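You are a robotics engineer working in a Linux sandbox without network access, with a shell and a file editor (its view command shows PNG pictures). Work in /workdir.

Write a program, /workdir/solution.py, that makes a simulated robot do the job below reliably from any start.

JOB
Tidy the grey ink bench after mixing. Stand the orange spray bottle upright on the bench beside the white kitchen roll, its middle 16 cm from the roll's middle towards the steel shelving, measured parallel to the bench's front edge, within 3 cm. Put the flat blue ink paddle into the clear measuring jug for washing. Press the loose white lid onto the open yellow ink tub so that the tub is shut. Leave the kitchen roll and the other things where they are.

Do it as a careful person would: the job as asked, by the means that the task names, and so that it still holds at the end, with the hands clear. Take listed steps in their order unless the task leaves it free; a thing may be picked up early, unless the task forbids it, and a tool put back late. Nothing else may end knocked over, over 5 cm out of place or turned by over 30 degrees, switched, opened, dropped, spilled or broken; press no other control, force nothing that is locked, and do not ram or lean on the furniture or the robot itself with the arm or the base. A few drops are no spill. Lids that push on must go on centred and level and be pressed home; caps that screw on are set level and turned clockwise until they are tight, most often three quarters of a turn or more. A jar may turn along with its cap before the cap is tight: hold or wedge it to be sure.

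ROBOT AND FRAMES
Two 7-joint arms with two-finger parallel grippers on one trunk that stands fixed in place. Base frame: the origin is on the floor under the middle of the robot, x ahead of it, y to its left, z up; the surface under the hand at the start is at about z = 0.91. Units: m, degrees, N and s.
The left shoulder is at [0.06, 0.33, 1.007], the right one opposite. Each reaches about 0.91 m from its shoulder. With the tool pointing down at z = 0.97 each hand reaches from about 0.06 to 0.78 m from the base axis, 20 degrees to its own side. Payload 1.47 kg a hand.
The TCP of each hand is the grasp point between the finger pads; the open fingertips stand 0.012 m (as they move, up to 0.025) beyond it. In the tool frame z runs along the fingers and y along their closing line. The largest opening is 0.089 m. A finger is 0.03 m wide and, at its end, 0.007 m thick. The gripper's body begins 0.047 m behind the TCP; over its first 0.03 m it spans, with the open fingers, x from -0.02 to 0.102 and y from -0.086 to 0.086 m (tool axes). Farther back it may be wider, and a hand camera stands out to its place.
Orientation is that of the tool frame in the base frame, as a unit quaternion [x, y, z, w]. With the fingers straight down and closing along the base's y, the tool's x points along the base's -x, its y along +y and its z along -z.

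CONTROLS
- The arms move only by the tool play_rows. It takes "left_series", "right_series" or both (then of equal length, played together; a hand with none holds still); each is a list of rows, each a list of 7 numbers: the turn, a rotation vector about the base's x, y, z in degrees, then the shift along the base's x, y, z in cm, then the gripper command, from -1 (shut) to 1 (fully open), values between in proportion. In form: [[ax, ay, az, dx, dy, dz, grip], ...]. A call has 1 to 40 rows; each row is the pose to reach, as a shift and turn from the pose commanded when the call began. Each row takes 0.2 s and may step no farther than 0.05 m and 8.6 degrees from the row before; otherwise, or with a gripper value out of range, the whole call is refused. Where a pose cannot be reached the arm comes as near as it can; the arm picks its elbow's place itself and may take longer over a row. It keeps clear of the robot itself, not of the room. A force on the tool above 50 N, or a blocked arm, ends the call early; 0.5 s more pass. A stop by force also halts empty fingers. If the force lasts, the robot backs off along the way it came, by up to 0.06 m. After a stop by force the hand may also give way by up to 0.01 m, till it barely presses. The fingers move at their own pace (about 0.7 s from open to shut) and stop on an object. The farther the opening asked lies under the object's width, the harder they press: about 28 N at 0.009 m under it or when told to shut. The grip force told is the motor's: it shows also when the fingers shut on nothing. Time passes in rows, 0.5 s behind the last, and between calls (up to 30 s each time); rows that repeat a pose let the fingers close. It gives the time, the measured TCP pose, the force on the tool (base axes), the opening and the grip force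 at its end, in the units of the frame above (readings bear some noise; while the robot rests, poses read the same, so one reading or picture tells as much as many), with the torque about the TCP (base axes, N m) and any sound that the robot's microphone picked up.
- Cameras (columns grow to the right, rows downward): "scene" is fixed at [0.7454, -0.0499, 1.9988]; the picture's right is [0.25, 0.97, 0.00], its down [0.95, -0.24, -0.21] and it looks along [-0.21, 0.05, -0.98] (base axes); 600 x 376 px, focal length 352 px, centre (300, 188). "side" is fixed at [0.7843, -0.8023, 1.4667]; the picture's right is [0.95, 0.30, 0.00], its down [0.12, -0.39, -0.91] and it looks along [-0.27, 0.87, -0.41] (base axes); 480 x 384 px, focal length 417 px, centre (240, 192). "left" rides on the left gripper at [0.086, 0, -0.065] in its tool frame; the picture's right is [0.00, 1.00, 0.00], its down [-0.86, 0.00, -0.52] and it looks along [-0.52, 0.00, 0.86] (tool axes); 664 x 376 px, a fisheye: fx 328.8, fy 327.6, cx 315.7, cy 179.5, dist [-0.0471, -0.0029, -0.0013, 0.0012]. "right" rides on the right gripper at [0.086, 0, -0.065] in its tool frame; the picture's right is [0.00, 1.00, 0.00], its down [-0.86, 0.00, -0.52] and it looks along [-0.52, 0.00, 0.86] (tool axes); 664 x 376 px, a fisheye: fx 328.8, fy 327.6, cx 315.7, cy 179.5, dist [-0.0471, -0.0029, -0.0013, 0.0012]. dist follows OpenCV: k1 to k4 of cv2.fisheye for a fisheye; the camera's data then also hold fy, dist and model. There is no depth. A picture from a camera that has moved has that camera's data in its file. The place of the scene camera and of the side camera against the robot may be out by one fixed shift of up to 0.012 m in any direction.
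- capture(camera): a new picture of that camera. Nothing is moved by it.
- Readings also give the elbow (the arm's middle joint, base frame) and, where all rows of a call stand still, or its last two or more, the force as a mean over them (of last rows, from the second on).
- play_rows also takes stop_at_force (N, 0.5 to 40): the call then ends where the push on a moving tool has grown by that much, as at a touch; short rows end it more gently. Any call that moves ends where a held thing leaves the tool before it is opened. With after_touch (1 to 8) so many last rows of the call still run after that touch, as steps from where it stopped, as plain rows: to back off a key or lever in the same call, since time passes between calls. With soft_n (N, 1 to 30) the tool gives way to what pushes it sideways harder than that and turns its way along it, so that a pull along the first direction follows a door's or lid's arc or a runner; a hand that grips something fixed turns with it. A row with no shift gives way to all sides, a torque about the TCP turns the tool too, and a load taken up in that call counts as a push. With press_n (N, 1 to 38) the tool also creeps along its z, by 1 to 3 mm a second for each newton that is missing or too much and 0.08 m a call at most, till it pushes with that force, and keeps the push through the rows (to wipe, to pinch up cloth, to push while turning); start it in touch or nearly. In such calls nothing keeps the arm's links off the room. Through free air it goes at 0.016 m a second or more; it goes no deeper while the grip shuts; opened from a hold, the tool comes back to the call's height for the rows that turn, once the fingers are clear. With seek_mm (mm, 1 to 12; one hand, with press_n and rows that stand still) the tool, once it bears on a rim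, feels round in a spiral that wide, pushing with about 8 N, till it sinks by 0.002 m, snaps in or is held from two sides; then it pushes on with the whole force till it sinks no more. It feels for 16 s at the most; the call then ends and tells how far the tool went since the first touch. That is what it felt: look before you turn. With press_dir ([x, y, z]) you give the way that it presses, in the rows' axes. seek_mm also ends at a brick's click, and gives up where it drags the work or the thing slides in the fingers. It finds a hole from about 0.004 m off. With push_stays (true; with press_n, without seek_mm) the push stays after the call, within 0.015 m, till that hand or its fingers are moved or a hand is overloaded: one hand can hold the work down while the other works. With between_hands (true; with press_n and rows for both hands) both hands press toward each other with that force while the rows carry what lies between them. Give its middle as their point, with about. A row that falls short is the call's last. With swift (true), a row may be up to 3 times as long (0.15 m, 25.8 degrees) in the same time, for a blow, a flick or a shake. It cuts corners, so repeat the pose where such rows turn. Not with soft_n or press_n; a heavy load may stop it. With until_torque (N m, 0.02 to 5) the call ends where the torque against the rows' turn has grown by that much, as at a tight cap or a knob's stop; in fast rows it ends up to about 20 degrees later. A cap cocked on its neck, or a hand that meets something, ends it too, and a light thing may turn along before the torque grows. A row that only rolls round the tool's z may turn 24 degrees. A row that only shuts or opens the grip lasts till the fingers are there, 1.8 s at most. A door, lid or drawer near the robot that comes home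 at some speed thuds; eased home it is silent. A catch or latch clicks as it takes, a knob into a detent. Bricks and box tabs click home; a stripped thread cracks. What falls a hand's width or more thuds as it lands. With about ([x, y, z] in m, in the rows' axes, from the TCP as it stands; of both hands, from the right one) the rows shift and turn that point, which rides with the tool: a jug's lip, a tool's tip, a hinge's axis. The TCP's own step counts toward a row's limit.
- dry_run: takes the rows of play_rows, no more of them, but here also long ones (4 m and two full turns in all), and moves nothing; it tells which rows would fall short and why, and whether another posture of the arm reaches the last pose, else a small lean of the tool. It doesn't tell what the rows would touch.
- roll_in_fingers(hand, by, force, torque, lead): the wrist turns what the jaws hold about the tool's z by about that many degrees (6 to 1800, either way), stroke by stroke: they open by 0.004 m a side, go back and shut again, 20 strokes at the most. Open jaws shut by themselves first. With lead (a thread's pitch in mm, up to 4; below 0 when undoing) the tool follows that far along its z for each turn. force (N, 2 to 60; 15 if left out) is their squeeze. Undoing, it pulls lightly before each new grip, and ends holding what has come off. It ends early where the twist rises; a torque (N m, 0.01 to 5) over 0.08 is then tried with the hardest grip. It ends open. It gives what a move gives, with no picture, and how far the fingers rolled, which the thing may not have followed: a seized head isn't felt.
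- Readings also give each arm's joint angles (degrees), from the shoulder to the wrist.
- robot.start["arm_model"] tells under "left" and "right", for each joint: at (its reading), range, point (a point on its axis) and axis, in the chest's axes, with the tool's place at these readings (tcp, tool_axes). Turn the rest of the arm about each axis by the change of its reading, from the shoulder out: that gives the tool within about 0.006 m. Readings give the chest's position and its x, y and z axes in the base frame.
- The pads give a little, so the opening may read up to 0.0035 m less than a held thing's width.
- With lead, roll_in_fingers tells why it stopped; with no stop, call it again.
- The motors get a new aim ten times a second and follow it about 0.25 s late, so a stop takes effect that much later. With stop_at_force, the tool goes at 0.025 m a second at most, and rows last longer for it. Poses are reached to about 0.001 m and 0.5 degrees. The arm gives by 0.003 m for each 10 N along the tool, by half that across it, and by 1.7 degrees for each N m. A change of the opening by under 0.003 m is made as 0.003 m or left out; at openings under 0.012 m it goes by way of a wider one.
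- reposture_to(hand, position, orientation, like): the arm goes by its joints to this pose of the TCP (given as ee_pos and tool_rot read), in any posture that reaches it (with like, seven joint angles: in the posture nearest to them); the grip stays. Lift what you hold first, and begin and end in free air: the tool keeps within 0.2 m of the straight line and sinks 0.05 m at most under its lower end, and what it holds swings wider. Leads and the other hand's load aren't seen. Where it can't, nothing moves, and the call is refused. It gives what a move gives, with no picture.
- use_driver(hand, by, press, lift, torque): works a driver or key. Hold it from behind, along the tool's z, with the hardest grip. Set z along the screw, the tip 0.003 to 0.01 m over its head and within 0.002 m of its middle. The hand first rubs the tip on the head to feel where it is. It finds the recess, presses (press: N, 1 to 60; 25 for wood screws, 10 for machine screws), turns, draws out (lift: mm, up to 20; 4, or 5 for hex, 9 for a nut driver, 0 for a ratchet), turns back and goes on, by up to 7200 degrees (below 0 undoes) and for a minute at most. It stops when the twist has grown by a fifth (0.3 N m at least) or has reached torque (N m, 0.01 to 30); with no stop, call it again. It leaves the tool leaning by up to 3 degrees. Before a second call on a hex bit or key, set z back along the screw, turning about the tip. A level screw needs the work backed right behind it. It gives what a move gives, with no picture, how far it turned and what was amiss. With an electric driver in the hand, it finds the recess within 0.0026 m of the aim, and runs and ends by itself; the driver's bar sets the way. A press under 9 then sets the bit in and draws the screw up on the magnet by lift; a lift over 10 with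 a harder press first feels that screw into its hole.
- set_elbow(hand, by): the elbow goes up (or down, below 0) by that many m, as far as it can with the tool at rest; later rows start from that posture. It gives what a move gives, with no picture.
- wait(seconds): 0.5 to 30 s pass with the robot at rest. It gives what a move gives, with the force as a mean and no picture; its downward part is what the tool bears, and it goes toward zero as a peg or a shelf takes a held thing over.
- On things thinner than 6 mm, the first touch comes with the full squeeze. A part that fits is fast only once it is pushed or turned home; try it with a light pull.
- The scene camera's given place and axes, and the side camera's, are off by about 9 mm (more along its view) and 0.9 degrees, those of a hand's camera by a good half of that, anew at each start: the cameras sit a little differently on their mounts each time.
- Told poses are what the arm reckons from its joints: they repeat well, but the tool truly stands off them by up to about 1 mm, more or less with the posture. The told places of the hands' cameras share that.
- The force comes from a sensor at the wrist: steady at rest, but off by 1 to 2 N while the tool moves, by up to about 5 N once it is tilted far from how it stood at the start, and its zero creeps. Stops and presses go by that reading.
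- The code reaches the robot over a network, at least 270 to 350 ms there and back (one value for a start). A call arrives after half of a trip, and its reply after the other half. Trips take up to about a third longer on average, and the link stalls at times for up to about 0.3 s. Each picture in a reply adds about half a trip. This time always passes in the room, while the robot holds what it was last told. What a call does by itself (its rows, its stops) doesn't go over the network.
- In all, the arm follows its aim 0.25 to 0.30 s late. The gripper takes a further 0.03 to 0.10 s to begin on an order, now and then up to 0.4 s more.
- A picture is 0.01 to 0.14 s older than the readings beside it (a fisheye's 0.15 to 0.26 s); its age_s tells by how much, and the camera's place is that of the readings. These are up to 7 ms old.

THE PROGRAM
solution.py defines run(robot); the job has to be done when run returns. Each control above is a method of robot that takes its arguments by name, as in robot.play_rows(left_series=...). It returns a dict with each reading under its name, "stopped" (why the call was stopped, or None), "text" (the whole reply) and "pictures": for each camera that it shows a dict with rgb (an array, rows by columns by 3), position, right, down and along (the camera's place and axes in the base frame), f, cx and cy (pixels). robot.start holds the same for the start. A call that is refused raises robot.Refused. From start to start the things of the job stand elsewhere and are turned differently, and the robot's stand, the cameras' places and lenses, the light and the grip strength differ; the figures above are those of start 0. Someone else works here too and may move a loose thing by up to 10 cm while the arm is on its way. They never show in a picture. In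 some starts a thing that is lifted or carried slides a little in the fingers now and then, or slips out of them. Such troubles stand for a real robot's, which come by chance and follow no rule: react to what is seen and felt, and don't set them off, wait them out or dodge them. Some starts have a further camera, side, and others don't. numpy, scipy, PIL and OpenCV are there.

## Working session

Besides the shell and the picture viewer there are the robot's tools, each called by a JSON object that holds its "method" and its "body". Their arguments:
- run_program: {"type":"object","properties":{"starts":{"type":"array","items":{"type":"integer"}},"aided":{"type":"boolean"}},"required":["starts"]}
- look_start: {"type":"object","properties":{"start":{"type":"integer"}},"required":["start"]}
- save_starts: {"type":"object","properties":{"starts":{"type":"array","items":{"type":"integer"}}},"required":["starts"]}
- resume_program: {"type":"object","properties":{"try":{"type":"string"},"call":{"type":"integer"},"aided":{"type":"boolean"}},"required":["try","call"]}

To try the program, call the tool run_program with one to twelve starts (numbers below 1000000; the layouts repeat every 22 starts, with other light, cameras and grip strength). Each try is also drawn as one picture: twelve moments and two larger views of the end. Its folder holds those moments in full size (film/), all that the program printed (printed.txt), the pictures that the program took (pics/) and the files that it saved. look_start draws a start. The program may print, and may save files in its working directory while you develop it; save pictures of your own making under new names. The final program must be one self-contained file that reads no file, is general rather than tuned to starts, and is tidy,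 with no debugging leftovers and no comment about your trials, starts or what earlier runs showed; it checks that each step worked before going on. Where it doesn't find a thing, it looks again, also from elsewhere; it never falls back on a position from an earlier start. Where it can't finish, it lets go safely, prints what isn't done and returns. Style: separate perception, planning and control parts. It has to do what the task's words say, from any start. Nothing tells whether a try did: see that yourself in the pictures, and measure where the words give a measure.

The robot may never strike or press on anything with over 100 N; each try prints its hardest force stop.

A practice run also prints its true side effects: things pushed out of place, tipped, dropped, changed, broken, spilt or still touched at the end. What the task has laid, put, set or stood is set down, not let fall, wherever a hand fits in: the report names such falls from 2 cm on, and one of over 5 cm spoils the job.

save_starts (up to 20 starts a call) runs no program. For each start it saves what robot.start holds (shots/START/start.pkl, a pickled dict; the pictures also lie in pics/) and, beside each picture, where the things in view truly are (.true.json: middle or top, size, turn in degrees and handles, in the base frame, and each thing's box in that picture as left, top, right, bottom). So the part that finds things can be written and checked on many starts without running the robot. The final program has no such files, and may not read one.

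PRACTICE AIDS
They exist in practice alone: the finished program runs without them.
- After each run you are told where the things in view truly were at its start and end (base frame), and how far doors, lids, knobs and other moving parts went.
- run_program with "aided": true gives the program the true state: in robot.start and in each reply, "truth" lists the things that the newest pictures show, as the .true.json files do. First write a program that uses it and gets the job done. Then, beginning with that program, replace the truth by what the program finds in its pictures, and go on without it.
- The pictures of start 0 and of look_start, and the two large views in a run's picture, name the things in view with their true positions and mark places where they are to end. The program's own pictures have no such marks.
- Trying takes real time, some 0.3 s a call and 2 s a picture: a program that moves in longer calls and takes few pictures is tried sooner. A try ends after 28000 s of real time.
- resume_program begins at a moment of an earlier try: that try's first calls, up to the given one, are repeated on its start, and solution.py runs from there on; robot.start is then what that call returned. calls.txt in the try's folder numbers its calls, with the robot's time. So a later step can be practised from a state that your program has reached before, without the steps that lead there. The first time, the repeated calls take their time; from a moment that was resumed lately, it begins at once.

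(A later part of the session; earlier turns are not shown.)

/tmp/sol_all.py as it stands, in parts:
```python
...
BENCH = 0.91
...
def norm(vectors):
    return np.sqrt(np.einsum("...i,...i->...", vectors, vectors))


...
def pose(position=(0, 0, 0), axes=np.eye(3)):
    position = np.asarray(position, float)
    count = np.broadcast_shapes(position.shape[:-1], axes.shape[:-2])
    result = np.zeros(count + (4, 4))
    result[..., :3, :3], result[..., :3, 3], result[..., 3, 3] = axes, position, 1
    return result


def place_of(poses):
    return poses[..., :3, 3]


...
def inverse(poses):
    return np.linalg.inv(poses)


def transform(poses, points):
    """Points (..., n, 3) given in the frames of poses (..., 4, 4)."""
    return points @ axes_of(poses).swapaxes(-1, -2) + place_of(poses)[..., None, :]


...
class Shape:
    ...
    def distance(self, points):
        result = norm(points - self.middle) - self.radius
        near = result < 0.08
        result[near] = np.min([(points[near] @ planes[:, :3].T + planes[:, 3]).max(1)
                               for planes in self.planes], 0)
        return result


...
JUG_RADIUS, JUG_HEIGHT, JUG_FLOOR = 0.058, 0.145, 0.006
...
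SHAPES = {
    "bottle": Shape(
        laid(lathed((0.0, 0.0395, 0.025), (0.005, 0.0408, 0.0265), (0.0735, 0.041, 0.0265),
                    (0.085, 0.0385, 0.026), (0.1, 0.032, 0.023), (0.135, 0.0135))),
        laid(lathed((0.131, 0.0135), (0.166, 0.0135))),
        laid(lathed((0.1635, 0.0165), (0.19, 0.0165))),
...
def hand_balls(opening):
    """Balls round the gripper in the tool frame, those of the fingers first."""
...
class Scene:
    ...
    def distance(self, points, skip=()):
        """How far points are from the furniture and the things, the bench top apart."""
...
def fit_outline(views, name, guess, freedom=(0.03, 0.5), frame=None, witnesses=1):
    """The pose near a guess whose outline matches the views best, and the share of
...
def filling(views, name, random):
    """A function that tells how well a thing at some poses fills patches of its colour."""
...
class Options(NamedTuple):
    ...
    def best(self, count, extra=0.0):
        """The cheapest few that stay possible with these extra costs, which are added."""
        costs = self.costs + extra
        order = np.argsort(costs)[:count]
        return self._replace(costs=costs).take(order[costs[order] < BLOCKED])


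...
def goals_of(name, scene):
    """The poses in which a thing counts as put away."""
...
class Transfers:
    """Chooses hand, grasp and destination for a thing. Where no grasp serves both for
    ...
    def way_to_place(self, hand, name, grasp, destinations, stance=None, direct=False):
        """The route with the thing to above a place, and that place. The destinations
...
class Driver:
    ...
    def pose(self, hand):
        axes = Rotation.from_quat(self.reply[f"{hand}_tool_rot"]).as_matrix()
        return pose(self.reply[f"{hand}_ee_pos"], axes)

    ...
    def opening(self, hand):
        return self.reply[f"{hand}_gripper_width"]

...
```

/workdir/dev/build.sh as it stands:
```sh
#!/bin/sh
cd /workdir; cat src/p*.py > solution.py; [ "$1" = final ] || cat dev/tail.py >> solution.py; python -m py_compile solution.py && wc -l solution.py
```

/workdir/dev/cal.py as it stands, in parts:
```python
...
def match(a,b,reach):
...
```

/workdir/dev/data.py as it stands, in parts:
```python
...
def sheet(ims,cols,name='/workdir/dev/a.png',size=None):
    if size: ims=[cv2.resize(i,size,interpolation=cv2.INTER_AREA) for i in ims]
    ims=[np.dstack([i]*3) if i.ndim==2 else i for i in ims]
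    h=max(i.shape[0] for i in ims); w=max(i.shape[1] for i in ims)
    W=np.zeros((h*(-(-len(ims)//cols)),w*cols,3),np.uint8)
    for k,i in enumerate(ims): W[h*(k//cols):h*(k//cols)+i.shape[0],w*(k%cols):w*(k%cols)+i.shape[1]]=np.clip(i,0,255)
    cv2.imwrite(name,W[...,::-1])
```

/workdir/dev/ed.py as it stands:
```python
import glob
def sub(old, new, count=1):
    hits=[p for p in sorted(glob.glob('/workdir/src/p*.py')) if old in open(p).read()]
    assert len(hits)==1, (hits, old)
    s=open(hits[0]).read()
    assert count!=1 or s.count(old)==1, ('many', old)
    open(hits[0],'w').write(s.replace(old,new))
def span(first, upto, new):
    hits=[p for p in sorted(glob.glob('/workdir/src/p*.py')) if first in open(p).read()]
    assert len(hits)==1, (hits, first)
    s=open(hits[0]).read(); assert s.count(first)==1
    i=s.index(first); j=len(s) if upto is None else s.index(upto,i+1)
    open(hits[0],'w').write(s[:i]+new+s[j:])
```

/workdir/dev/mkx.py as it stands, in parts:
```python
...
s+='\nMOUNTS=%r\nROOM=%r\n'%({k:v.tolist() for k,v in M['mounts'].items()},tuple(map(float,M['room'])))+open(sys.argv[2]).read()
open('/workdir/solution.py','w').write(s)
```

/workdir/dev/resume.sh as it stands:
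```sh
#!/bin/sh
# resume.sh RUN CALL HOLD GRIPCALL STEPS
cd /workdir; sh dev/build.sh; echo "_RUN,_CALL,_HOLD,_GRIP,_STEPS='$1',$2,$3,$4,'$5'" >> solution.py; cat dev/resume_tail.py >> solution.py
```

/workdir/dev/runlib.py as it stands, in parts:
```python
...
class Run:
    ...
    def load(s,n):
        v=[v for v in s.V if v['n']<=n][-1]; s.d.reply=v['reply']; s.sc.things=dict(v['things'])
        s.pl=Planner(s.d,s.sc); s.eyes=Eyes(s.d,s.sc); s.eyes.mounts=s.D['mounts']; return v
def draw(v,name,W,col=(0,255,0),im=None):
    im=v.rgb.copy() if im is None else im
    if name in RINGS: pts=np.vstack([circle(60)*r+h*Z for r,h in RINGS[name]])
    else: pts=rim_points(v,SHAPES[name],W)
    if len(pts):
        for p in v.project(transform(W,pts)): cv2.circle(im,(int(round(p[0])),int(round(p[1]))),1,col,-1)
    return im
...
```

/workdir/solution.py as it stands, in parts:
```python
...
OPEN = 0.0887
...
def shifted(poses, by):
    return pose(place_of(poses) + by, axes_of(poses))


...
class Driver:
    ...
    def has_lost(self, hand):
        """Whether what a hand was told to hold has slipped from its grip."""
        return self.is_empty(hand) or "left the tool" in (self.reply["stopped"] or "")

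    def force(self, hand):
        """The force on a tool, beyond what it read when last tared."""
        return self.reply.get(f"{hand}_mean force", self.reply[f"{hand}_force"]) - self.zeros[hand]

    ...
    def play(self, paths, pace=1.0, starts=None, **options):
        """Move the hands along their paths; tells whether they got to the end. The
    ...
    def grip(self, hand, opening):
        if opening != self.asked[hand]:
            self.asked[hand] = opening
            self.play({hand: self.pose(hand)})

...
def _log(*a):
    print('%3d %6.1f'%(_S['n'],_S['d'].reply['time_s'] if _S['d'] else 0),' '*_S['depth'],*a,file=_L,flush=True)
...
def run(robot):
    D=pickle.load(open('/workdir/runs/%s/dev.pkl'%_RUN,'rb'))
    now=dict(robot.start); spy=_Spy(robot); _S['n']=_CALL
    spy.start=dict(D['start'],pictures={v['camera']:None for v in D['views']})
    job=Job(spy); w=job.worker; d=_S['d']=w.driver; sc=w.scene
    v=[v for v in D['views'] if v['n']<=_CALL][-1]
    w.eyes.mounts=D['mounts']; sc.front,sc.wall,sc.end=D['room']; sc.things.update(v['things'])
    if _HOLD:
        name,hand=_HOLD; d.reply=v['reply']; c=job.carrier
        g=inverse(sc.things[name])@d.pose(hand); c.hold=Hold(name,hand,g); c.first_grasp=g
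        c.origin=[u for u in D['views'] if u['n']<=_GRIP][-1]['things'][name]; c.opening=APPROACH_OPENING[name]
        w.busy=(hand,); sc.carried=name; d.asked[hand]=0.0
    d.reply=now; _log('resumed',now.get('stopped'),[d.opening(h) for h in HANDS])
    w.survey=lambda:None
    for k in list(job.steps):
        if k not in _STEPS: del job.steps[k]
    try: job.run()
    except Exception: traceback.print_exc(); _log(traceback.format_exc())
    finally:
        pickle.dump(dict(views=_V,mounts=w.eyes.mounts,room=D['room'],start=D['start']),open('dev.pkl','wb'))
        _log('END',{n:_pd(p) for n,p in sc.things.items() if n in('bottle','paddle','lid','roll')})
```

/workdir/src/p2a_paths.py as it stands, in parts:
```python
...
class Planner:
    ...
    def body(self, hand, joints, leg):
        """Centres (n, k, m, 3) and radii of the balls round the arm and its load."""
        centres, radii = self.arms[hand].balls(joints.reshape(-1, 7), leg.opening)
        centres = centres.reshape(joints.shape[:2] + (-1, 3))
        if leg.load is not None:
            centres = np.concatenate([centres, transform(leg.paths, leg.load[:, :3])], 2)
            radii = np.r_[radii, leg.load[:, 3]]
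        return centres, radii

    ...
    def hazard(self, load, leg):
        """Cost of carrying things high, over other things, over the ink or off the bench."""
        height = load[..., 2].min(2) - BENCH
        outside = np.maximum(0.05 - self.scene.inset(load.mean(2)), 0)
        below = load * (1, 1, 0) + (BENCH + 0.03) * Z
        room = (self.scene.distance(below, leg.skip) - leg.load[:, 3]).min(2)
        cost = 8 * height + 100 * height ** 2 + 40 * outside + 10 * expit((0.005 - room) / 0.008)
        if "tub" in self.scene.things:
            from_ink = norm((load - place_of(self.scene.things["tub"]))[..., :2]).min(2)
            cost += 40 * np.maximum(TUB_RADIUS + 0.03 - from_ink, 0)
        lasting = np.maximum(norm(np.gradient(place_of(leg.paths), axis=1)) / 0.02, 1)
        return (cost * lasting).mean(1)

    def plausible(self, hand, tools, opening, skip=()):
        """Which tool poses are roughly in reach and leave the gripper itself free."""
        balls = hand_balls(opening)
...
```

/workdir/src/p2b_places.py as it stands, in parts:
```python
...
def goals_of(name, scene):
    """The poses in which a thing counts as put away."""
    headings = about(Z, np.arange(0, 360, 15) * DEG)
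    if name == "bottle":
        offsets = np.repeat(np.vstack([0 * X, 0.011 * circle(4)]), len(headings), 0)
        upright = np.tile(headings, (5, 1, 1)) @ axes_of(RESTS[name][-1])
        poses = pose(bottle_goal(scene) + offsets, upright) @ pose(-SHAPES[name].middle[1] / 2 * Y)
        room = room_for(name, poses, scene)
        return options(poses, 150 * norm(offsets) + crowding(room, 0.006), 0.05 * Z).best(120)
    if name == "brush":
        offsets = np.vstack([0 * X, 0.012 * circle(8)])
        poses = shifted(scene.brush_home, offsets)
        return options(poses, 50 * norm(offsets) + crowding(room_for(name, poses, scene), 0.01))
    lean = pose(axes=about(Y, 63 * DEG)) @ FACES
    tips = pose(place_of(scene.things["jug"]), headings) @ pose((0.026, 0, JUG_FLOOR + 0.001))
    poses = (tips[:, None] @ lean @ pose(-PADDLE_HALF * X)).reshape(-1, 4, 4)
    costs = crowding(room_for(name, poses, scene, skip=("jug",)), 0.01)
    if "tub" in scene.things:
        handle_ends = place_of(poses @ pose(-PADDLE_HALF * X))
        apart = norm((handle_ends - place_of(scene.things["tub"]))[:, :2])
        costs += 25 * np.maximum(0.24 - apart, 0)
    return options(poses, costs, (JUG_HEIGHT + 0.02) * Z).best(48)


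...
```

View /workdir/dev/a.png

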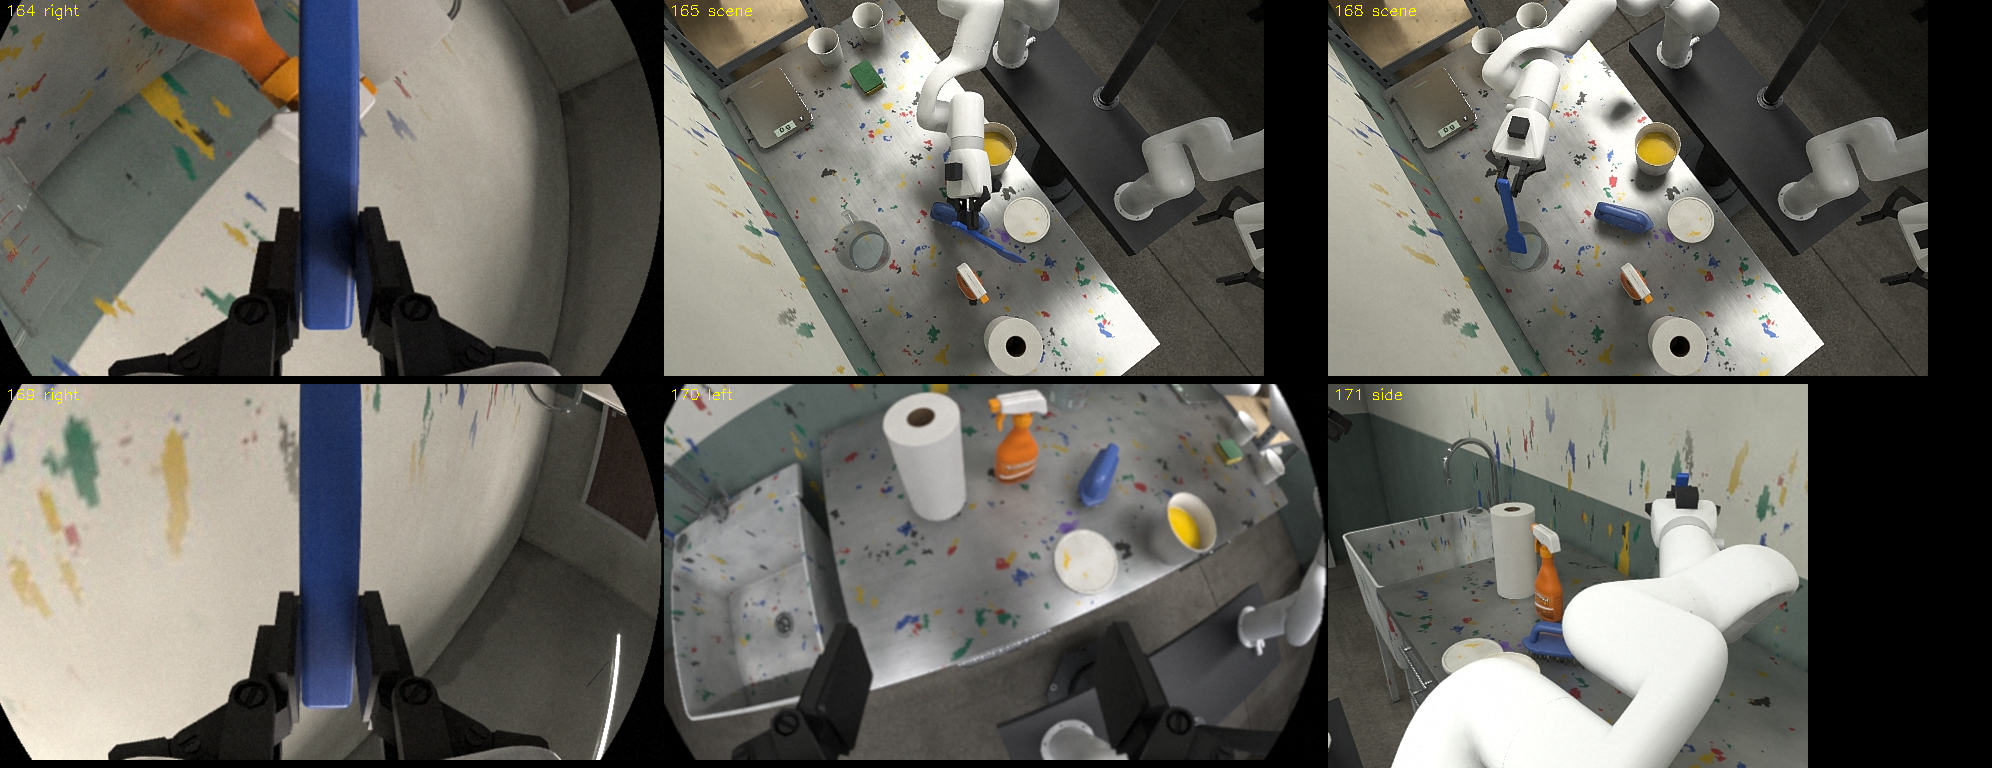

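```bash
cd /workdir/dev; cat t10.py | head -30; cat far2.py | head -20; cat > t19.py <<'E'
# true clearance of carry paths, densely sampled, from the states of past runs
from runlib import *
import re
runs=sorted(glob.glob('/workdir/runs/03[456]_start*'))[int(sys.argv[1])::2]
for f in runs:
    r=Run(os.path.basename(f)); L=open(f+'/log.txt').read().split('\n'); name=None
    for i,l in enumerate(L):
        m=re.match(r' *(\d+) +\S+ +pick (\w+)$',l)
        if m: name=m[2]; fresh=True
        m=re.match(r' *(\d+) +\S+ +plan -> (\w+)',l)
        if m: hand=m[2]
        m=re.match(r' *(\d+) +\S+ +place *$',l)
        if m and fresh:
            fresh=False; n=int(m[1]); v=r.load(n)
            if v['n']!=n or name not in r.sc.things or r.d.opening(hand)<0.01: continue
            nxt=[x for x in L[i:] if ' lower ' in x][:1]
            if not nxt or not (('el-63' in nxt[0]) or ('el90' in nxt[0])): continue
            r.sc.carried=name; g=inverse(r.sc.things[name])@r.d.pose(hand); T=Transfers(r.pl); t=time.time()
            try: way,goal=T.way_to_place(hand,name,g,(goals_of(name,r.sc),))
            except Setback: continue
            t=time.time()-t
            P=np.concatenate([r.d.pose(hand)[None],way.path]); D=np.concatenate(list(map(line,P[:-1],P[1:],[8]*22)))
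            sh=SHAPES[name]; rng=np.random.default_rng(0)
            pts=np.vstack([c[a]*w+c[b]*(1-w) for c in sh.pieces for a,b,w in [(rng.integers(len(c),size=300),rng.integers(len(c),size=300),rng.random((300,1)))]]+[sh.corners])
            W=transform(D@inverse(g),pts); gap=r.sc.distance(W,(name,)).min(1); low=(W[...,2]-BENCH).min(1)
            hb=hand_balls(r.d.opening(hand)); hg=(r.sc.distance(transform(D,hb[:,:3]),(name,))-hb[:,3]).min(1)
            k=gap[16:].argmin()+16
            print('%s %d %-6s cost %.1f start %.0f load %.0f at %.1f (sampled %.0f) bench %.0f hand %.0f at %.1f maxlow %.0f [%.1fs]'%(os.path.basename(f),n,name,way.cost,gap[0]*1e3,gap[k]*1e3,(k+1)/8,gap[23::8].min()*1e3,low[16:].min()*1e3,hg.min()*1e3,(hg.argmin()+1)/8,low.max()*1e3,t),flush=True)
E
export OMP_NUM_THREADS=1; (timeout 500 python t19.py 0 > /tmp/a0.txt 2>&1 &  timeout 500 python t19.py 1 > /tmp/a1.txt 2>&1; wait); cat /tmp/a0.txt /tmp/a1.txt | sort -k3,3 -k9,9n
```

```text
from far2 import *
from plan import fake,gdesc,pdesc
import re
runs={}
for f in sorted(glob.glob('/workdir/runs/0[2-9]*_start*/dev.pkl')+glob.glob('/workdir/runs/01[45]*_start*/dev.pkl')):
    d=os.path.dirname(f); k=int(d.split('start')[1])%22
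    m=[l for l in open(d+'/log.txt') if re.match(r' *\d+ +[\d.]+ +pick bottle',l)]
    if m and 'find -> bottle' in open(d+'/log.txt').read()[:400]: runs[k]=(os.path.basename(d),int(m[0].split()[0]))
def profile(sc,name,poses):
    b=LOAD_BALLS[name]; c=transform(poses,b[:,:3]); below=c*(1,1,0)+(BENCH+.03)*Z
    return (sc.distance(below,(name,))-b[:,3]).min(-1),(c[...,2]-b[:,3]).min(-1)-BENCH
if __name__=='__main__':
  part=int(sys.argv[1]); ks=[int(a) for a in sys.argv[2:]] or sorted(runs)
  for k in ks[part::2]:
    name,n=runs[k]; r=Run(name); r.load(n); r.sc.things=dict([v for v in r.V if v['n']>n][0]['things']); sc,d,pl=r.sc,r.d,r.pl
    for h in HANDS: fake(d,h,pl.route(h,aside_pose(h),homing=1).path)
    tr=Transfers(pl); t=time.time(); W=sc.things['bottle']
    try:
        P=tr.plan('bottle'); h,g=P.hand,P.grasp
        if part_at('bottle',g)=='neck': print(k,name,'drag'); continue
        fake(d,h,P.path); T=W@g; lift=P.lift
        fake(d,h,line(d.pose(h),T)); fake(d,h,line(T,shifted(T,lift)))
        w,Q=tr.way_to_place(h,'bottle',g,P.destinations)
    except Setback as e: print(k,name,e); continue
    room,hh=profile(sc,'bottle',np.concatenate([W[None],shifted(W,lift)[None],w.path@inverse(g)]))
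    print(k,name,pdesc(W),h,'c%.1f w%.1f'%(P.cost,w.cost),gdesc(g),'lift',(lift*1e3).round().astype(int),'->',pdesc(Q),'t%.0f'%(time.time()-t))
    print('    room',' '.join('%3.0f'%(x*1e3) for x in room)); print('    high',' '.join('%3.0f'%(x*1e3) for x in hh),flush=True)
from runlib import *
def lying(x,y,heading,face=1):
    W=on_bench(0,0,heading*DEG)@LYING['bottle'][face]; m=SHAPES['bottle'].middle_at(W)
    return shifted(W,(np.array([x,y,0])-m)*(1,1,0))
def scene19():
    r=Run('027_start14'); r.load(22); t=r.sc.things
    t['bottle']=lying(.82,.28,-160); t['brush']=on_bench(.56,.09,128*DEG); t['jug']=on_bench(.812,.035,-96*DEG)
    t['paddle']=on_bench(.47,.40,58*DEG)@LYING['paddle'][0]; t['tub']=on_bench(.39,-.01); t['lid']=on_bench(.42,.20); t['roll']=on_bench(.62,.50)
    return r
if __name__=='__main__':
  r14=Run('027_start14'); r14.load(22)
  for r in (r14,scene19()):
   name='bottle'; T=Transfers(r.pl); W=r.sc.things[name]; print(place_of(W),W[:3,0])
   for hand in HANDS:
    for roll in (-1,1):
     for lean in (0,-10,10,-18,18,-25,25):
      out=[]
      for tilt in np.arange(-40,51,10):
        g=pose(.085*X)@pose(axes=about(X,lean*DEG))@pose(-0.003*Z*(lean!=0),grasp_axes(Y,tilt*DEG,1,roll)); tool=W@g
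        assert tool[2,2]<0
036_start92 34 bottle cost 15.0 start 4 load 15 at 2.1 (sampled 20) bench 31 hand 15 at 0.1 maxlow 118 [1.4s]
035_start73 81 bottle cost 14.9 start 25 load 16 at 14.4 (sampled 17) bench 50 hand 46 at 0.1 maxlow 116 [1.8s]
036_start90 83 bottle cost 9.8 start 48 load 18 at 10.9 (sampled 21) bench 29 hand 20 at 19.9 maxlow 93 [1.1s]
035_start80 109 bottle cost 4.0 start 29 load 25 at 11.9 (sampled 25) bench 29 hand 24 at 14.6 maxlow 54 [2.2s]
036_start89 81 bottle cost 5.3 start 37 load 26 at 5.8 (sampled 26) bench 28 hand 36 at 12.6 maxlow 50 [1.8s]
036_start84 81 bottle cost 6.9 start 57 load 29 at 18.1 (sampled 30) bench 23 hand 21 at 18.4 maxlow 50 [1.7s]
036_start93 83 bottle cost 4.1 start 29 load 29 at 2.1 (sampled 32) bench 25 hand 19 at 16.4 maxlow 50 [2.3s]
035_start67 158 bottle cost 5.2 start 47 load 33 at 6.4 (sampled 33) bench 29 hand 33 at 11.4 maxlow 50 [2.5s]
035_start68 81 bottle cost 10.7 start 43 load 33 at 20.1 (sampled 33) bench 47 hand 37 at 1.5 maxlow 75 [1.7s]
035_start65 83 bottle cost 4.2 start 38 load 34 at 13.4 (sampled 35) bench 27 hand 26 at 18.9 maxlow 53 [1.9s]
034_start62 86 bottle cost 5.0 start 50 load 35 at 19.1 (sampled 36) bench 23 hand 34 at 20.4 maxlow 50 [1.6s]
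034_start57 81 bottle cost 6.8 start 51 load 36 at 19.1 (sampled 37) bench 25 hand 47 at 21.8 maxlow 50 [1.8s]
035_start71 88 bottle cost 4.7 start 49 load 36 at 18.2 (sampled 37) bench 30 hand 19 at 9.5 maxlow 75 [1.6s]
035_start79 147 bottle cost 5.7 start 40 load 37 at 20.5 (sampled 38) bench 27 hand 51 at 22.0 maxlow 50 [1.9s]
036_start85 81 bottle cost 7.8 start 81 load 38 at 8.2 (sampled 39) bench 20 hand 41 at 20.8 maxlow 115 [1.7s]
034_start76 80 bottle cost 5.3 start 55 load 39 at 9.6 (sampled 40) bench 29 hand 29 at 5.2 maxlow 50 [2.3s]
036_start94 81 bottle cost 4.4 start 45 load 39 at 4.0 (sampled 39) bench 24 hand 37 at 0.9 maxlow 50 [1.4s]
035_start81 114 bottle cost 3.6 start 42 load 42 at 2.8 (sampled 42) bench 31 hand 39 at 4.2 maxlow 50 [2.1s]
034_start56 81 bottle cost 6.7 start 47 load 43 at 2.5 (sampled 43) bench 25 hand 38 at 1.4 maxlow 50 [2.0s]
034_start70 226 bottle cost 3.7 start 49 load 43 at 3.9 (sampled 44) bench 27 hand 29 at 17.5 maxlow 50 [1.8s]
035_start78 81 bottle cost 7.0 start 42 load 43 at 5.0 (sampled 43) bench 27 hand 29 at 2.0 maxlow 50 [2.2s]
035_start69 81 bottle cost 4.0 start 43 load 45 at 2.1 (sampled 45) bench 30 hand 38 at 1.2 maxlow 50 [2.4s]
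036_start91 118 bottle cost 3.1 start 63 load 45 at 6.8 (sampled 45) bench 28 hand 38 at 4.9 maxlow 50 [1.6s]
034_start64 81 bottle cost 3.1 start 57 load 46 at 8.4 (sampled 46) bench 25 hand 39 at 13.2 maxlow 57 [1.6s]
035_start82 81 bottle cost 5.1 start 46 load 47 at 2.1 (sampled 49) bench 27 hand 47 at 1.5 maxlow 50 [2.1s]
034_start61 81 bottle cost 3.8 start 50 load 48 at 7.0 (sampled 48) bench 32 hand 38 at 1.1 maxlow 50 [2.1s]
036_start83 81 bottle cost 19.2 start 41 load 49 at 2.1 (sampled 53) bench 25 hand 45 at 22.0 maxlow 54 [1.6s]
034_start59 81 bottle cost 5.6 start 53 load 52 at 5.4 (sampled 52) bench 28 hand 32 at 22.0 maxlow 50 [1.8s]
036_start87 128 bottle cost 3.7 start 75 load 53 at 13.2 (sampled 53) bench 25 hand 28 at 18.5 maxlow 50 [1.4s]
036_start88 81 bottle cost 6.3 start 51 load 54 at 2.1 (sampled 55) bench 25 hand 32 at 22.0 maxlow 50 [1.3s]
035_start77 81 bottle cost 4.4 start 64 load 57 at 8.4 (sampled 58) bench 31 hand 30 at 2.6 maxlow 59 [2.1s]
036_start86 81 bottle cost 4.0 start 80 load 59 at 12.9 (sampled 59) bench 27 hand 39 at 3.0 maxlow 50 [1.6s]
034_start61 129 paddle cost 7.8 start 42 load 7 at 20.4 (sampled 15) bench 33 hand 50 at 22.0 maxlow 171 [1.8s]
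034_start62 155 paddle cost 15.8 start 41 load 7 at 20.4 (sampled 13) bench 35 hand 75 at 13.2 maxlow 171 [1.8s]
034_start76 157 paddle cost 15.5 start 65 load 8 at 20.6 (sampled 14) bench 30 hand 31 at 13.5 maxlow 171 [2.4s]
036_start83 129 paddle cost 7.9 start 42 load 8 at 20.5 (sampled 15) bench 38 hand 49 at 22.0 maxlow 171 [1.9s]
035_start80 157 paddle cost 12.5 start 69 load 10 at 18.5 (sampled 16) bench 48 hand 15 at 11.0 maxlow 171 [2.2s]
036_start85 158 paddle cost 10.7 start 31 load 11 at 19.2 (sampled 13) bench 40 hand 33 at 11.8 maxlow 171 [1.7s]
034_start59 129 paddle cost 8.7 start 40 load 12 at 17.4 (sampled 17) bench 24 hand 15 at 5.4 maxlow 171 [1.9s]
034_start64 150 paddle cost 10.8 start 42 load 12 at 18.4 (sampled 18) bench 29 hand 40 at 0.1 maxlow 174 [1.9s]
035_start67 259 paddle cost 12.3 start 47 load 13 at 18.4 (sampled 18) bench 18 hand 39 at 0.1 maxlow 171 [2.0s]
035_start79 262 paddle cost 13.2 start 65 load 13 at 19.1 (sampled 14) bench 21 hand 12 at 5.8 maxlow 171 [2.4s]
036_start94 129 paddle cost 8.4 start 37 load 13 at 19.6 (sampled 15) bench 35 hand 34 at 0.1 maxlow 171 [1.7s]
035_start71 199 paddle cost 7.2 start 43 load 14 at 19.4 (sampled 17) bench 43 hand 12 at 3.6 maxlow 171 [2.0s]
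036_start92 82 paddle cost 13.2 start 39 load 14 at 19.2 (sampled 18) bench 51 hand 22 at 3.8 maxlow 171 [1.6s]
035_start67 226 paddle cost 8.6 start 44 load 16 at 18.6 (sampled 19) bench 19 hand 40 at 1.5 maxlow 171 [2.3s]
035_start77 129 paddle cost 15.4 start 67 load 16 at 19.4 (sampled 20) bench 37 hand 43 at 0.1 maxlow 171 [1.9s]
036_start88 173 paddle cost 11.0 start 44 load 16 at 18.4 (sampled 20) bench 28 hand 43 at 0.1 maxlow 171 [1.6s]
036_start93 133 paddle cost 6.8 start 45 load 16 at 19.4 (sampled 19) bench 42 hand 43 at 1.2 maxlow 171 [1.9s]
034_start57 173 paddle cost 15.0 start 80 load 17 at 18.9 (sampled 18) bench 32 hand 22 at 7.4 maxlow 171 [2.0s]
034_start70 281 paddle cost 13.9 start 41 load 17 at 12.9 (sampled 18) bench 31 hand 39 at 22.0 maxlow 171 [2.2s]
035_start81 191 paddle cost 7.8 start 53 load 17 at 18.0 (sampled 17) bench 44 hand 22 at 3.2 maxlow 171 [1.7s]
036_start91 732 paddle cost 10.0 start 54 load 17 at 16.9 (sampled 18) bench 23 hand 37 at 3.6 maxlow 172 [1.6s]
035_start68 129 paddle cost 6.3 start 38 load 18 at 18.4 (sampled 22) bench 46 hand 53 at 0.1 maxlow 171 [2.2s]
035_start69 129 paddle cost 8.7 start 41 load 19 at 17.8 (sampled 21) bench 29 hand 37 at 0.2 maxlow 171 [1.8s]
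035_start73 130 paddle cost 9.7 start 37 load 19 at 11.6 (sampled 22) bench 28 hand 56 at 0.1 maxlow 172 [1.8s]
036_start86 129 paddle cost 11.6 start 41 load 19 at 17.6 (sampled 24) bench 57 hand 33 at 2.9 maxlow 174 [1.6s]
036_start89 134 paddle cost 8.9 start 39 load 19 at 17.8 (sampled 21) bench 24 hand 57 at 0.1 maxlow 178 [1.6s]
036_start90 132 paddle cost 6.6 start 40 load 19 at 18.8 (sampled 20) bench 30 hand 42 at 6.0 maxlow 171 [1.8s]
034_start56 129 paddle cost 11.4 start 39 load 20 at 18.1 (sampled 22) bench 54 hand 20 at 5.0 maxlow 171 [1.9s]
035_start78 128 paddle cost 8.6 start 45 load 20 at 14.1 (sampled 21) bench 28 hand 33 at 0.1 maxlow 173 [1.8s]
035_start65 133 paddle cost 8.1 start 60 load 21 at 18.5 (sampled 23) bench 46 hand 30 at 4.2 maxlow 171 [2.1s]
036_start84 174 paddle cost 9.3 start 68 load 21 at 16.8 (sampled 23) bench 33 hand 48 at 0.1 maxlow 173 [1.5s]
035_start82 129 paddle cost 9.6 start 60 load 22 at 17.1 (sampled 22) bench 30 hand 50 at 0.5 maxlow 181 [1.5s]
036_start87 176 paddle cost 7.8 start 59 load 26 at 22.0 (sampled 26) bench 31 hand 31 at 3.0 maxlow 180 [1.5s]
```

```bash
cd /workdir/dev; python - <<'E'
from ed import *
sub('''        """Centres (n, k, m, 3) and radii of the balls round the arm and its load."""''',
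'''        """Centres (n, k, m, 3) and radii of the balls round the arm and its load. That
        sweeps farthest, so it also counts where it is half a step earlier."""''')
sub('''            centres = np.concatenate([centres, transform(leg.paths, leg.load[:, :3])], 2)
            radii = np.r_[radii, leg.load[:, 3]]
''','''            load = transform(leg.paths, leg.load[:, :3])
            earlier = load - np.diff(load, axis=1, prepend=load[:, :1]) / 2
            centres = np.concatenate([centres, earlier, load], 2)
            radii = np.r_[radii, np.tile(leg.load[:, 3], 2)]
''')
sub("(JUG_HEIGHT + 0.02) * Z).best(48)","(JUG_HEIGHT + 0.04) * Z).best(48)")
E
export OMP_NUM_THREADS=1; (timeout 500 python t19.py 0 > /tmp/b0.txt 2>&1 &  timeout 500 python t19.py 1 > /tmp/b1.txt 2>&1; wait); cat /tmp/b0.txt /tmp/b1.txt | sort -k3,3 -k9,9n | awk '$3=="paddle" || NR<5'; cat /tmp/b?.txt | wc -l;  cat /tmp/a?.txt | wc -l
```

```text
036_start92 34 bottle cost 15.0 start 4 load 15 at 2.1 (sampled 20) bench 31 hand 15 at 0.1 maxlow 118 [1.4s]
036_start90 83 bottle cost 9.6 start 48 load 24 at 19.5 (sampled 25) bench 50 hand 23 at 16.6 maxlow 93 [1.7s]
035_start80 109 bottle cost 4.0 start 29 load 25 at 11.9 (sampled 25) bench 29 hand 24 at 14.6 maxlow 54 [2.2s]
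036_start85 81 bottle cost 7.6 start 80 load 26 at 15.0 (sampled 26) bench 42 hand 44 at 22.0 maxlow 122 [2.1s]
035_start79 262 paddle cost 13.3 start 63 load 6 at 8.8 (sampled 10) bench 48 hand 12 at 9.6 maxlow 192 [2.7s]
036_start85 158 paddle cost 11.1 start 31 load 7 at 19.8 (sampled 12) bench 39 hand 31 at 13.2 maxlow 191 [2.7s]
036_start88 173 paddle cost 10.1 start 44 load 8 at 20.2 (sampled 20) bench 40 hand 39 at 0.4 maxlow 191 [2.3s]
035_start80 157 paddle cost 12.6 start 68 load 10 at 19.2 (sampled 17) bench 16 hand 26 at 9.5 maxlow 191 [2.3s]
036_start92 82 paddle cost 13.3 start 39 load 11 at 19.4 (sampled 20) bench 39 hand 49 at 0.1 maxlow 191 [1.5s]
035_start77 129 paddle cost 15.1 start 66 load 12 at 19.9 (sampled 15) bench 34 hand 31 at 4.4 maxlow 191 [1.6s]
036_start90 132 paddle cost 6.5 start 40 load 12 at 19.2 (sampled 16) bench 44 hand 45 at 2.4 maxlow 191 [1.9s]
034_start57 173 paddle cost 14.9 start 80 load 13 at 17.6 (sampled 17) bench 45 hand 46 at 8.9 maxlow 191 [2.0s]
034_start59 129 paddle cost 8.9 start 40 load 13 at 18.8 (sampled 15) bench 61 hand 13 at 1.9 maxlow 191 [2.1s]
034_start70 281 paddle cost 15.8 start 40 load 13 at 19.4 (sampled 18) bench 42 hand 28 at 4.4 maxlow 191 [2.0s]
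035_start65 133 paddle cost 8.0 start 59 load 15 at 19.9 (sampled 17) bench 25 hand 35 at 5.6 maxlow 191 [1.6s]
035_start67 259 paddle cost 12.1 start 46 load 15 at 17.9 (sampled 17) bench 27 hand 36 at 0.9 maxlow 191 [1.9s]
035_start68 129 paddle cost 6.3 start 38 load 15 at 19.4 (sampled 20) bench 28 hand 52 at 2.1 maxlow 191 [1.9s]
036_start84 174 paddle cost 9.5 start 68 load 15 at 17.6 (sampled 18) bench 29 hand 50 at 0.1 maxlow 191 [1.9s]
034_start61 129 paddle cost 9.4 start 42 load 17 at 19.9 (sampled 18) bench 24 hand 38 at 3.9 maxlow 191 [2.2s]
035_start73 130 paddle cost 9.3 start 36 load 17 at 19.8 (sampled 22) bench 26 hand 55 at 0.1 maxlow 191 [2.1s]
035_start78 128 paddle cost 8.8 start 45 load 17 at 19.5 (sampled 24) bench 48 hand 33 at 0.1 maxlow 191 [1.8s]
034_start76 157 paddle cost 17.1 start 66 load 18 at 20.2 (sampled 26) bench 36 hand 33 at 14.8 maxlow 191 [1.8s]
035_start67 226 paddle cost 8.5 start 44 load 20 at 18.2 (sampled 26) bench 25 hand 43 at 1.0 maxlow 191 [2.0s]
035_start69 129 paddle cost 9.3 start 40 load 20 at 18.9 (sampled 21) bench 23 hand 28 at 3.1 maxlow 191 [1.8s]
036_start93 133 paddle cost 7.1 start 45 load 20 at 19.2 (sampled 25) bench 44 hand 43 at 2.0 maxlow 191 [1.8s]
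034_start64 150 paddle cost 10.4 start 41 load 21 at 12.5 (sampled 24) bench 26 hand 41 at 0.1 maxlow 195 [2.1s]
035_start71 199 paddle cost 7.0 start 42 load 21 at 19.9 (sampled 22) bench 29 hand 27 at 6.1 maxlow 191 [1.8s]
035_start81 191 paddle cost 8.0 start 53 load 22 at 17.5 (sampled 25) bench 31 hand 20 at 6.5 maxlow 191 [1.8s]
036_start91 732 paddle cost 8.3 start 54 load 22 at 17.9 (sampled 23) bench 25 hand 35 at 8.2 maxlow 191 [1.9s]
036_start89 134 paddle cost 9.0 start 39 load 23 at 17.9 (sampled 24) bench 23 hand 57 at 0.1 maxlow 191 [2.1s]
036_start86 129 paddle cost 12.0 start 41 load 24 at 19.1 (sampled 26) bench 43 hand 27 at 3.5 maxlow 191 [1.9s]
034_start56 129 paddle cost 10.7 start 38 load 25 at 19.4 (sampled 30) bench 36 hand 21 at 6.2 maxlow 191 [1.7s]
036_start87 176 paddle cost 7.5 start 58 load 26 at 18.9 (sampled 28) bench 35 hand 27 at 2.2 maxlow 191 [1.9s]
036_start94 129 paddle cost 8.3 start 37 load 27 at 15.6 (sampled 29) bench 25 hand 33 at 0.5 maxlow 191 [1.9s]
035_start82 129 paddle cost 9.8 start 60 load 33 at 18.1 (sampled 33) bench 21 hand 49 at 1.1 maxlow 195 [1.8s]
63
65
```

```bash
cd /workdir/dev; cp ../src_bak6/p2a_paths.py ../src/; python - <<'E'
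from ed import *
sub("(JUG_HEIGHT + 0.04) * Z).best(48)","(JUG_HEIGHT + 0.03) * Z).best(48)")
sub('''        """Cost of carrying things high, over other things, over the ink or off the bench."""''',
'''        """Cost of carrying things high, over other things, over the ink or off the bench,
        and of sweeping them closely past anything."""''')
sub('''        lasting = np.maximum(norm(np.gradient(place_of(leg.paths), axis=1)) / 0.02, 1)
        return (cost * lasting).mean(1)
''','''        lasting = np.maximum(norm(np.gradient(place_of(leg.paths), axis=1)) / 0.02, 1)
        passing = (self.scene.distance(load, leg.skip) - leg.load[:, 3]
                   - 0.3 * norm(np.gradient(load, axis=1))).min(2)
        return (cost * lasting + 60 * expit(-passing / 0.007)).mean(1)
''')
E
export OMP_NUM_THREADS=1; (timeout 500 python t19.py 0 > /tmp/b0.txt 2>&1 &  timeout 500 python t19.py 1 > /tmp/b1.txt 2>&1; wait); cat /tmp/b0.txt /tmp/b1.txt | sort -k3,3 -k9,9n | awk '$3=="paddle" || NR<5' | cut -d' ' -f1-22| head -24; cat /tmp/b?.txt | wc -l; for x in a b; do cat /tmp/$x?.txt | awk '{c[$3]+=$5;l[$3]+=$9;h[$3]+=$21;g[$3]+=$17;n[$3]++} END{for(k in n) print k,n[k],c[k]/n[k],l[k]/n[k],g[k]/n[k],h[k]/n[k]}'; done
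```

```text
036_start92 34 bottle cost 16.4 start 4 load 20 at 2.1 (sampled 27) bench 32 hand 15 at 0.1 maxlow 83 [1.4s]
035_start73 81 bottle cost 15.8 start 26 load 31 at 2.1 (sampled 34) bench 50 hand 46 at 0.1 maxlow 134 [1.5s]
034_start62 86 bottle cost 5.9 start 50 load 33 at 11.5 (sampled 37) bench 32 hand 30 at 9.9 maxlow 73 [1.6s]
035_start68 81 bottle cost 11.1 start 43 load 33 at 20.1 (sampled 33) bench 47 hand 37 at 1.5 maxlow 75 [1.4s]
035_start80 157 paddle cost 15.2 start 67 load 18 at 22.0 (sampled 18) bench 41 hand 38 at 1.6 maxlow 181 [2.2s]
034_start59 129 paddle cost 9.7 start 40 load 21 at 17.8 (sampled 23) bench 34 hand 16 at 4.8 maxlow 181 [1.6s]
034_start62 155 paddle cost 17.6 start 40 load 22 at 19.4 (sampled 27) bench 39 hand 72 at 8.2 maxlow 181 [1.7s]
035_start81 191 paddle cost 8.6 start 53 load 22 at 17.9 (sampled 23) bench 28 hand 18 at 2.9 maxlow 181 [1.9s]
036_start88 173 paddle cost 12.1 start 43 load 22 at 18.4 (sampled 29) bench 28 hand 43 at 0.1 maxlow 183 [1.9s]
035_start68 129 paddle cost 7.2 start 38 load 24 at 18.8 (sampled 25) bench 39 hand 26 at 5.5 maxlow 181 [1.7s]
036_start85 158 paddle cost 14.4 start 31 load 25 at 16.6 (sampled 30) bench 42 hand 28 at 8.1 maxlow 191 [2.1s]
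036_start86 129 paddle cost 12.2 start 40 load 26 at 18.4 (sampled 30) bench 47 hand 21 at 4.4 maxlow 182 [1.8s]
034_start56 129 paddle cost 11.7 start 38 load 28 at 19.6 (sampled 30) bench 31 hand 36 at 7.9 maxlow 181 [1.5s]
034_start61 129 paddle cost 9.5 start 43 load 28 at 19.5 (sampled 31) bench 37 hand 25 at 3.6 maxlow 181 [1.5s]
035_start77 129 paddle cost 17.1 start 66 load 28 at 17.2 (sampled 32) bench 62 hand 45 at 1.0 maxlow 181 [2.0s]
035_start79 262 paddle cost 14.8 start 65 load 28 at 18.4 (sampled 30) bench 37 hand 28 at 5.5 maxlow 181 [2.3s]
034_start76 157 paddle cost 19.1 start 63 load 29 at 19.4 (sampled 31) bench 59 hand 32 at 7.5 maxlow 181 [2.0s]
035_start67 226 paddle cost 9.5 start 45 load 29 at 18.5 (sampled 32) bench 28 hand 45 at 0.1 maxlow 184 [1.6s]
035_start73 130 paddle cost 11.4 start 38 load 29 at 22.0 (sampled 29) bench 57 hand 55 at 0.1 maxlow 191 [1.7s]
036_start89 134 paddle cost 9.6 start 39 load 29 at 17.5 (sampled 33) bench 33 hand 57 at 0.1 maxlow 190 [1.8s]
034_start64 150 paddle cost 12.4 start 41 load 30 at 16.4 (sampled 36) bench 54 hand 41 at 0.1 maxlow 189 [1.8s]
034_start70 281 paddle cost 15.7 start 41 load 30 at 17.6 (sampled 32) bench 48 hand 39 at 22.0 maxlow 181 [1.7s]
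035_start67 259 paddle cost 13.2 start 47 load 30 at 17.9 (sampled 31) bench 43 hand 36 at 0.9 maxlow 182 [1.7s]
036_start90 132 paddle cost 7.3 start 40 load 30 at 17.4 (sampled 34) bench 45 hand 49 at 0.1 maxlow 183 [1.8s]
65
paddle 33 10.2758 15.6667 36.5455 172.152
bottle 32 6.34687 38.875 33.625 59.9688
paddle 33 11.5606 29.697 36.3333 184.667
bottle 32 6.74375 42.5938 34.5 63.625
```

```bash
cd /workdir/dev; cat > t20.py <<'E'
from runlib import *
r=Run('036_start84'); v=r.load(182); hand='right'
views=r.views(180,181,182); tool=r.d.pose(hand); W0=r.sc.things['paddle']; g=inverse(W0)@tool
fr=((0.008, 0.002, 0.008), (0.03, 0.15, 0.03)); filled=filling(views,'paddle',r.eyes.random)
W,c=fit_outline(views,'paddle',W0,fr,tool); print('prior',c,filled(W),place_of(inverse(W)@tool))
W1,c=fit_outline(views,'paddle',W0@pose(-0.026*X),fr,tool); print('slid',c,filled(W1),place_of(inverse(W1)@tool))
sheet([draw(v,'paddle',W1,(255,0,0),draw(v,'paddle',W)) for v in views],2)
E
python t20.py
```

```text
prior 0.8359045633156706 0.3047222863568239 [-0.0889  0.0001  0.0215]
slid 0.8774583534486274 0.28098053931744915 [-0.0873 -0.0005  0.0219]
```

View /workdir/dev/a.png

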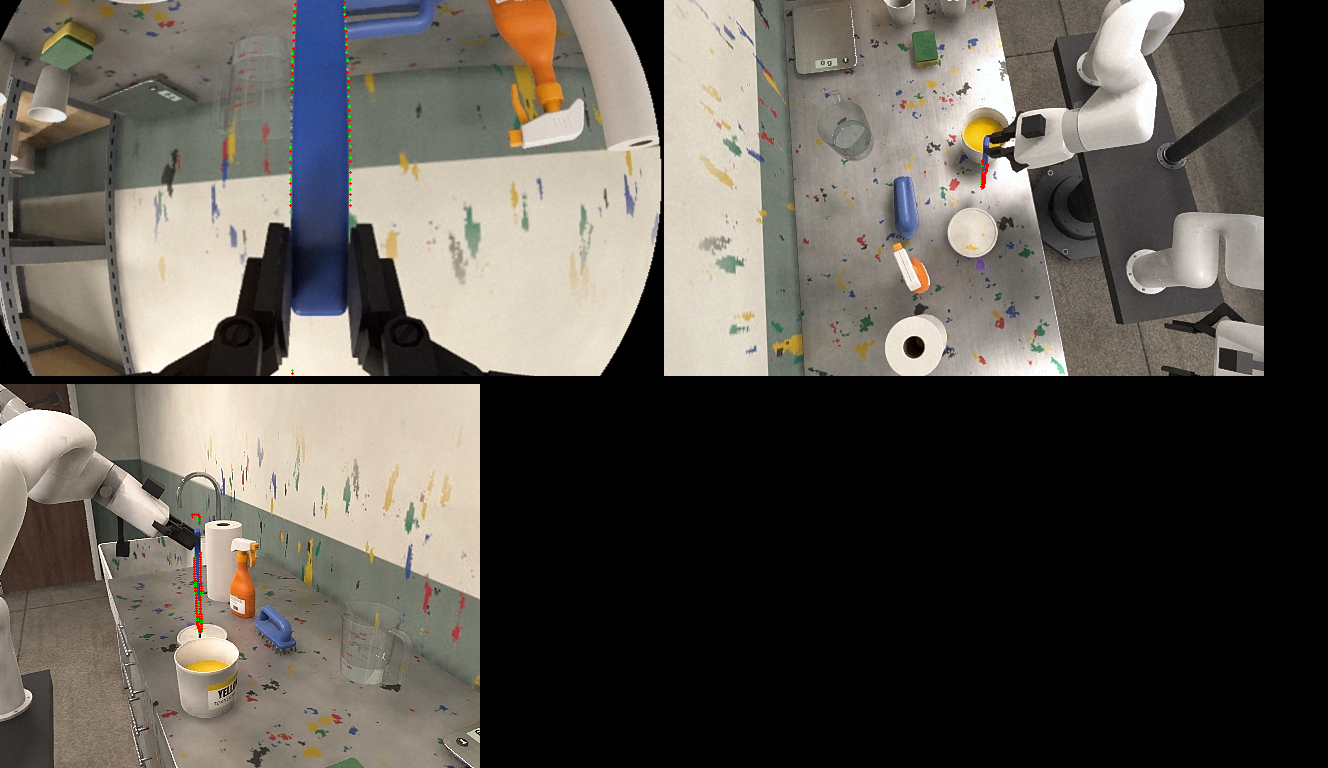

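```bash
cd /workdir/dev; python - <<'E'
import glob,re,numpy as np
for name in('paddle','bottle'):
    E=[]
    for f in sorted(glob.glob('/workdir/runs/03[3-6]_*/log.txt')):
        for l in open(f):
            m=re.match(r' *(\d+) +\S+ +grasp_seen -> %s .*err(\[.*?\])\(age(\d+)\)'%name,l)
            if m and int(m[3])<3:
                e=np.linalg.norm(eval(m[2])); E.append(e)
                if e>8: print(f.split('/')[3],m[1],name,m[2])
    print(name,len(E),np.percentile(E,[50,90,99]).round(1))
E
```

```text
034_start76 161 paddle [3.1, -9.3, 7.0]
036_start84 182 paddle [0.8, -1.3, 25.9]
036_start84 185 paddle [0.7, -1.2, 26.9]
paddle 179 [ 2.1  3.3 15.1]
033_start70 127 bottle [-5.0, 0.0, 9.1]
034_start64 100 bottle [-3.3, -2.9, 7.2]
034_start70 80 bottle [-0.8, 1.5, 42.8]
035_start81 81 bottle [-4.7, -4.5, 7.8]
bottle 409 [2.  4.7 6.8]
```

```bash
cd /workdir; sh dev/resume.sh 036_start91 127 "('bottle','left')" 113 bottle; python - <<'E'
s=open('/workdir/solution.py').read()
s=s.replace("    w.survey=lambda:None\n","""    w.survey=lambda:None
    if not d.has_lost('left'):
        T=d.pose('left'); d.play({'left':shifted(T,np.array([-0.04,-0.02,0]))},0.5)
        d.grip('left',OPEN); d.grip('left',0.0); d.reply['stopped']='the held thing left the tool'
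        _log('staged',d.opening('left'),d.force('left'))
""")
open('/workdir/solution.py','w').write(s)
E
```

```text
2574 solution.py
```

{"method": "resume_program", "body": {"try": "036_start91", "call": 127, "aided": true}}

```text
start 91: the program ran to its end; ended at 863 s after 220 calls; force stops 0; side effects: spray on the floor; spray was dropped, not set down; small spray bottle was let fall 117 cm into its place; picture: runs/040_start91/film.png
truly, at the start (base frame, m): small spray bottle middle [0.817, 0.127, 0.932], turned 91.0 degrees; ink bench worktop top [0.638, 0.05, 0.91], turned -90.0 degrees; blue ink paddle middle [0.385, 0.197, 0.916], turned 90.0 degrees; measuring jug middle [0.622, -0.2, 0.982], turned 168.0 degrees; yellow ink tub middle [0.531, 0.041, 0.964], turned -92.0 degrees; yellow ink tub lid middle [0.5, 0.187, 0.915], turned 90.0 degrees; scrubbing brush middle [0.659, 0.103, 0.952], turned 89.0 degrees
truly, at the end (base frame, m): small spray bottle middle [0.249, 0.591, 0.022], turned 155.0 degrees; ink bench worktop top [0.638, 0.05, 0.91], turned -90.0 degrees; blue ink paddle middle [0.385, 0.197, 0.916], turned 90.0 degrees; measuring jug middle [0.622, -0.2, 0.982], turned 168.0 degrees; yellow ink tub middle [0.531, 0.041, 0.964], turned -92.0 degrees; mixing cup middle [0.45, -0.5, 0.955], turned 90.0 degrees
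truly, parts that move: small spray bottle trigger turns from 0 (shut) to 20 (open) degrees: -0 at the start, -0 to -0 on the way, -0 at the end; top ink bench drawer slides from 0 (shut) to 475 (open) mm: 0 at the start, 0 to 0 on the way, 0 at the end; second ink bench drawer slides from 0 (shut) to 475 (open) mm: 0 at the start, 0 to 0 on the way, 0 at the end; kitchen scale tare button slides from 0 (shut) to 2 (open) mm: -0 at the start, -0 to -0 on the way, -0 at the end
Setback: the bottle has slipped out of the fingers.
Setback: the bottle has slipped out of the fingers.
Setback: the bottle is nowhere to be seen.
Setback: the bottle is nowhere to be seen.
Setback: the bottle is nowhere to be seen.
Setback: the bottle is nowhere to be seen.
Setback: the bottle is nowhere to be seen.
Setback: the bottle is nowhere to be seen.
Setback: the bottle is nowhere to be seen.
Not done: stand the bottle beside the roll
```

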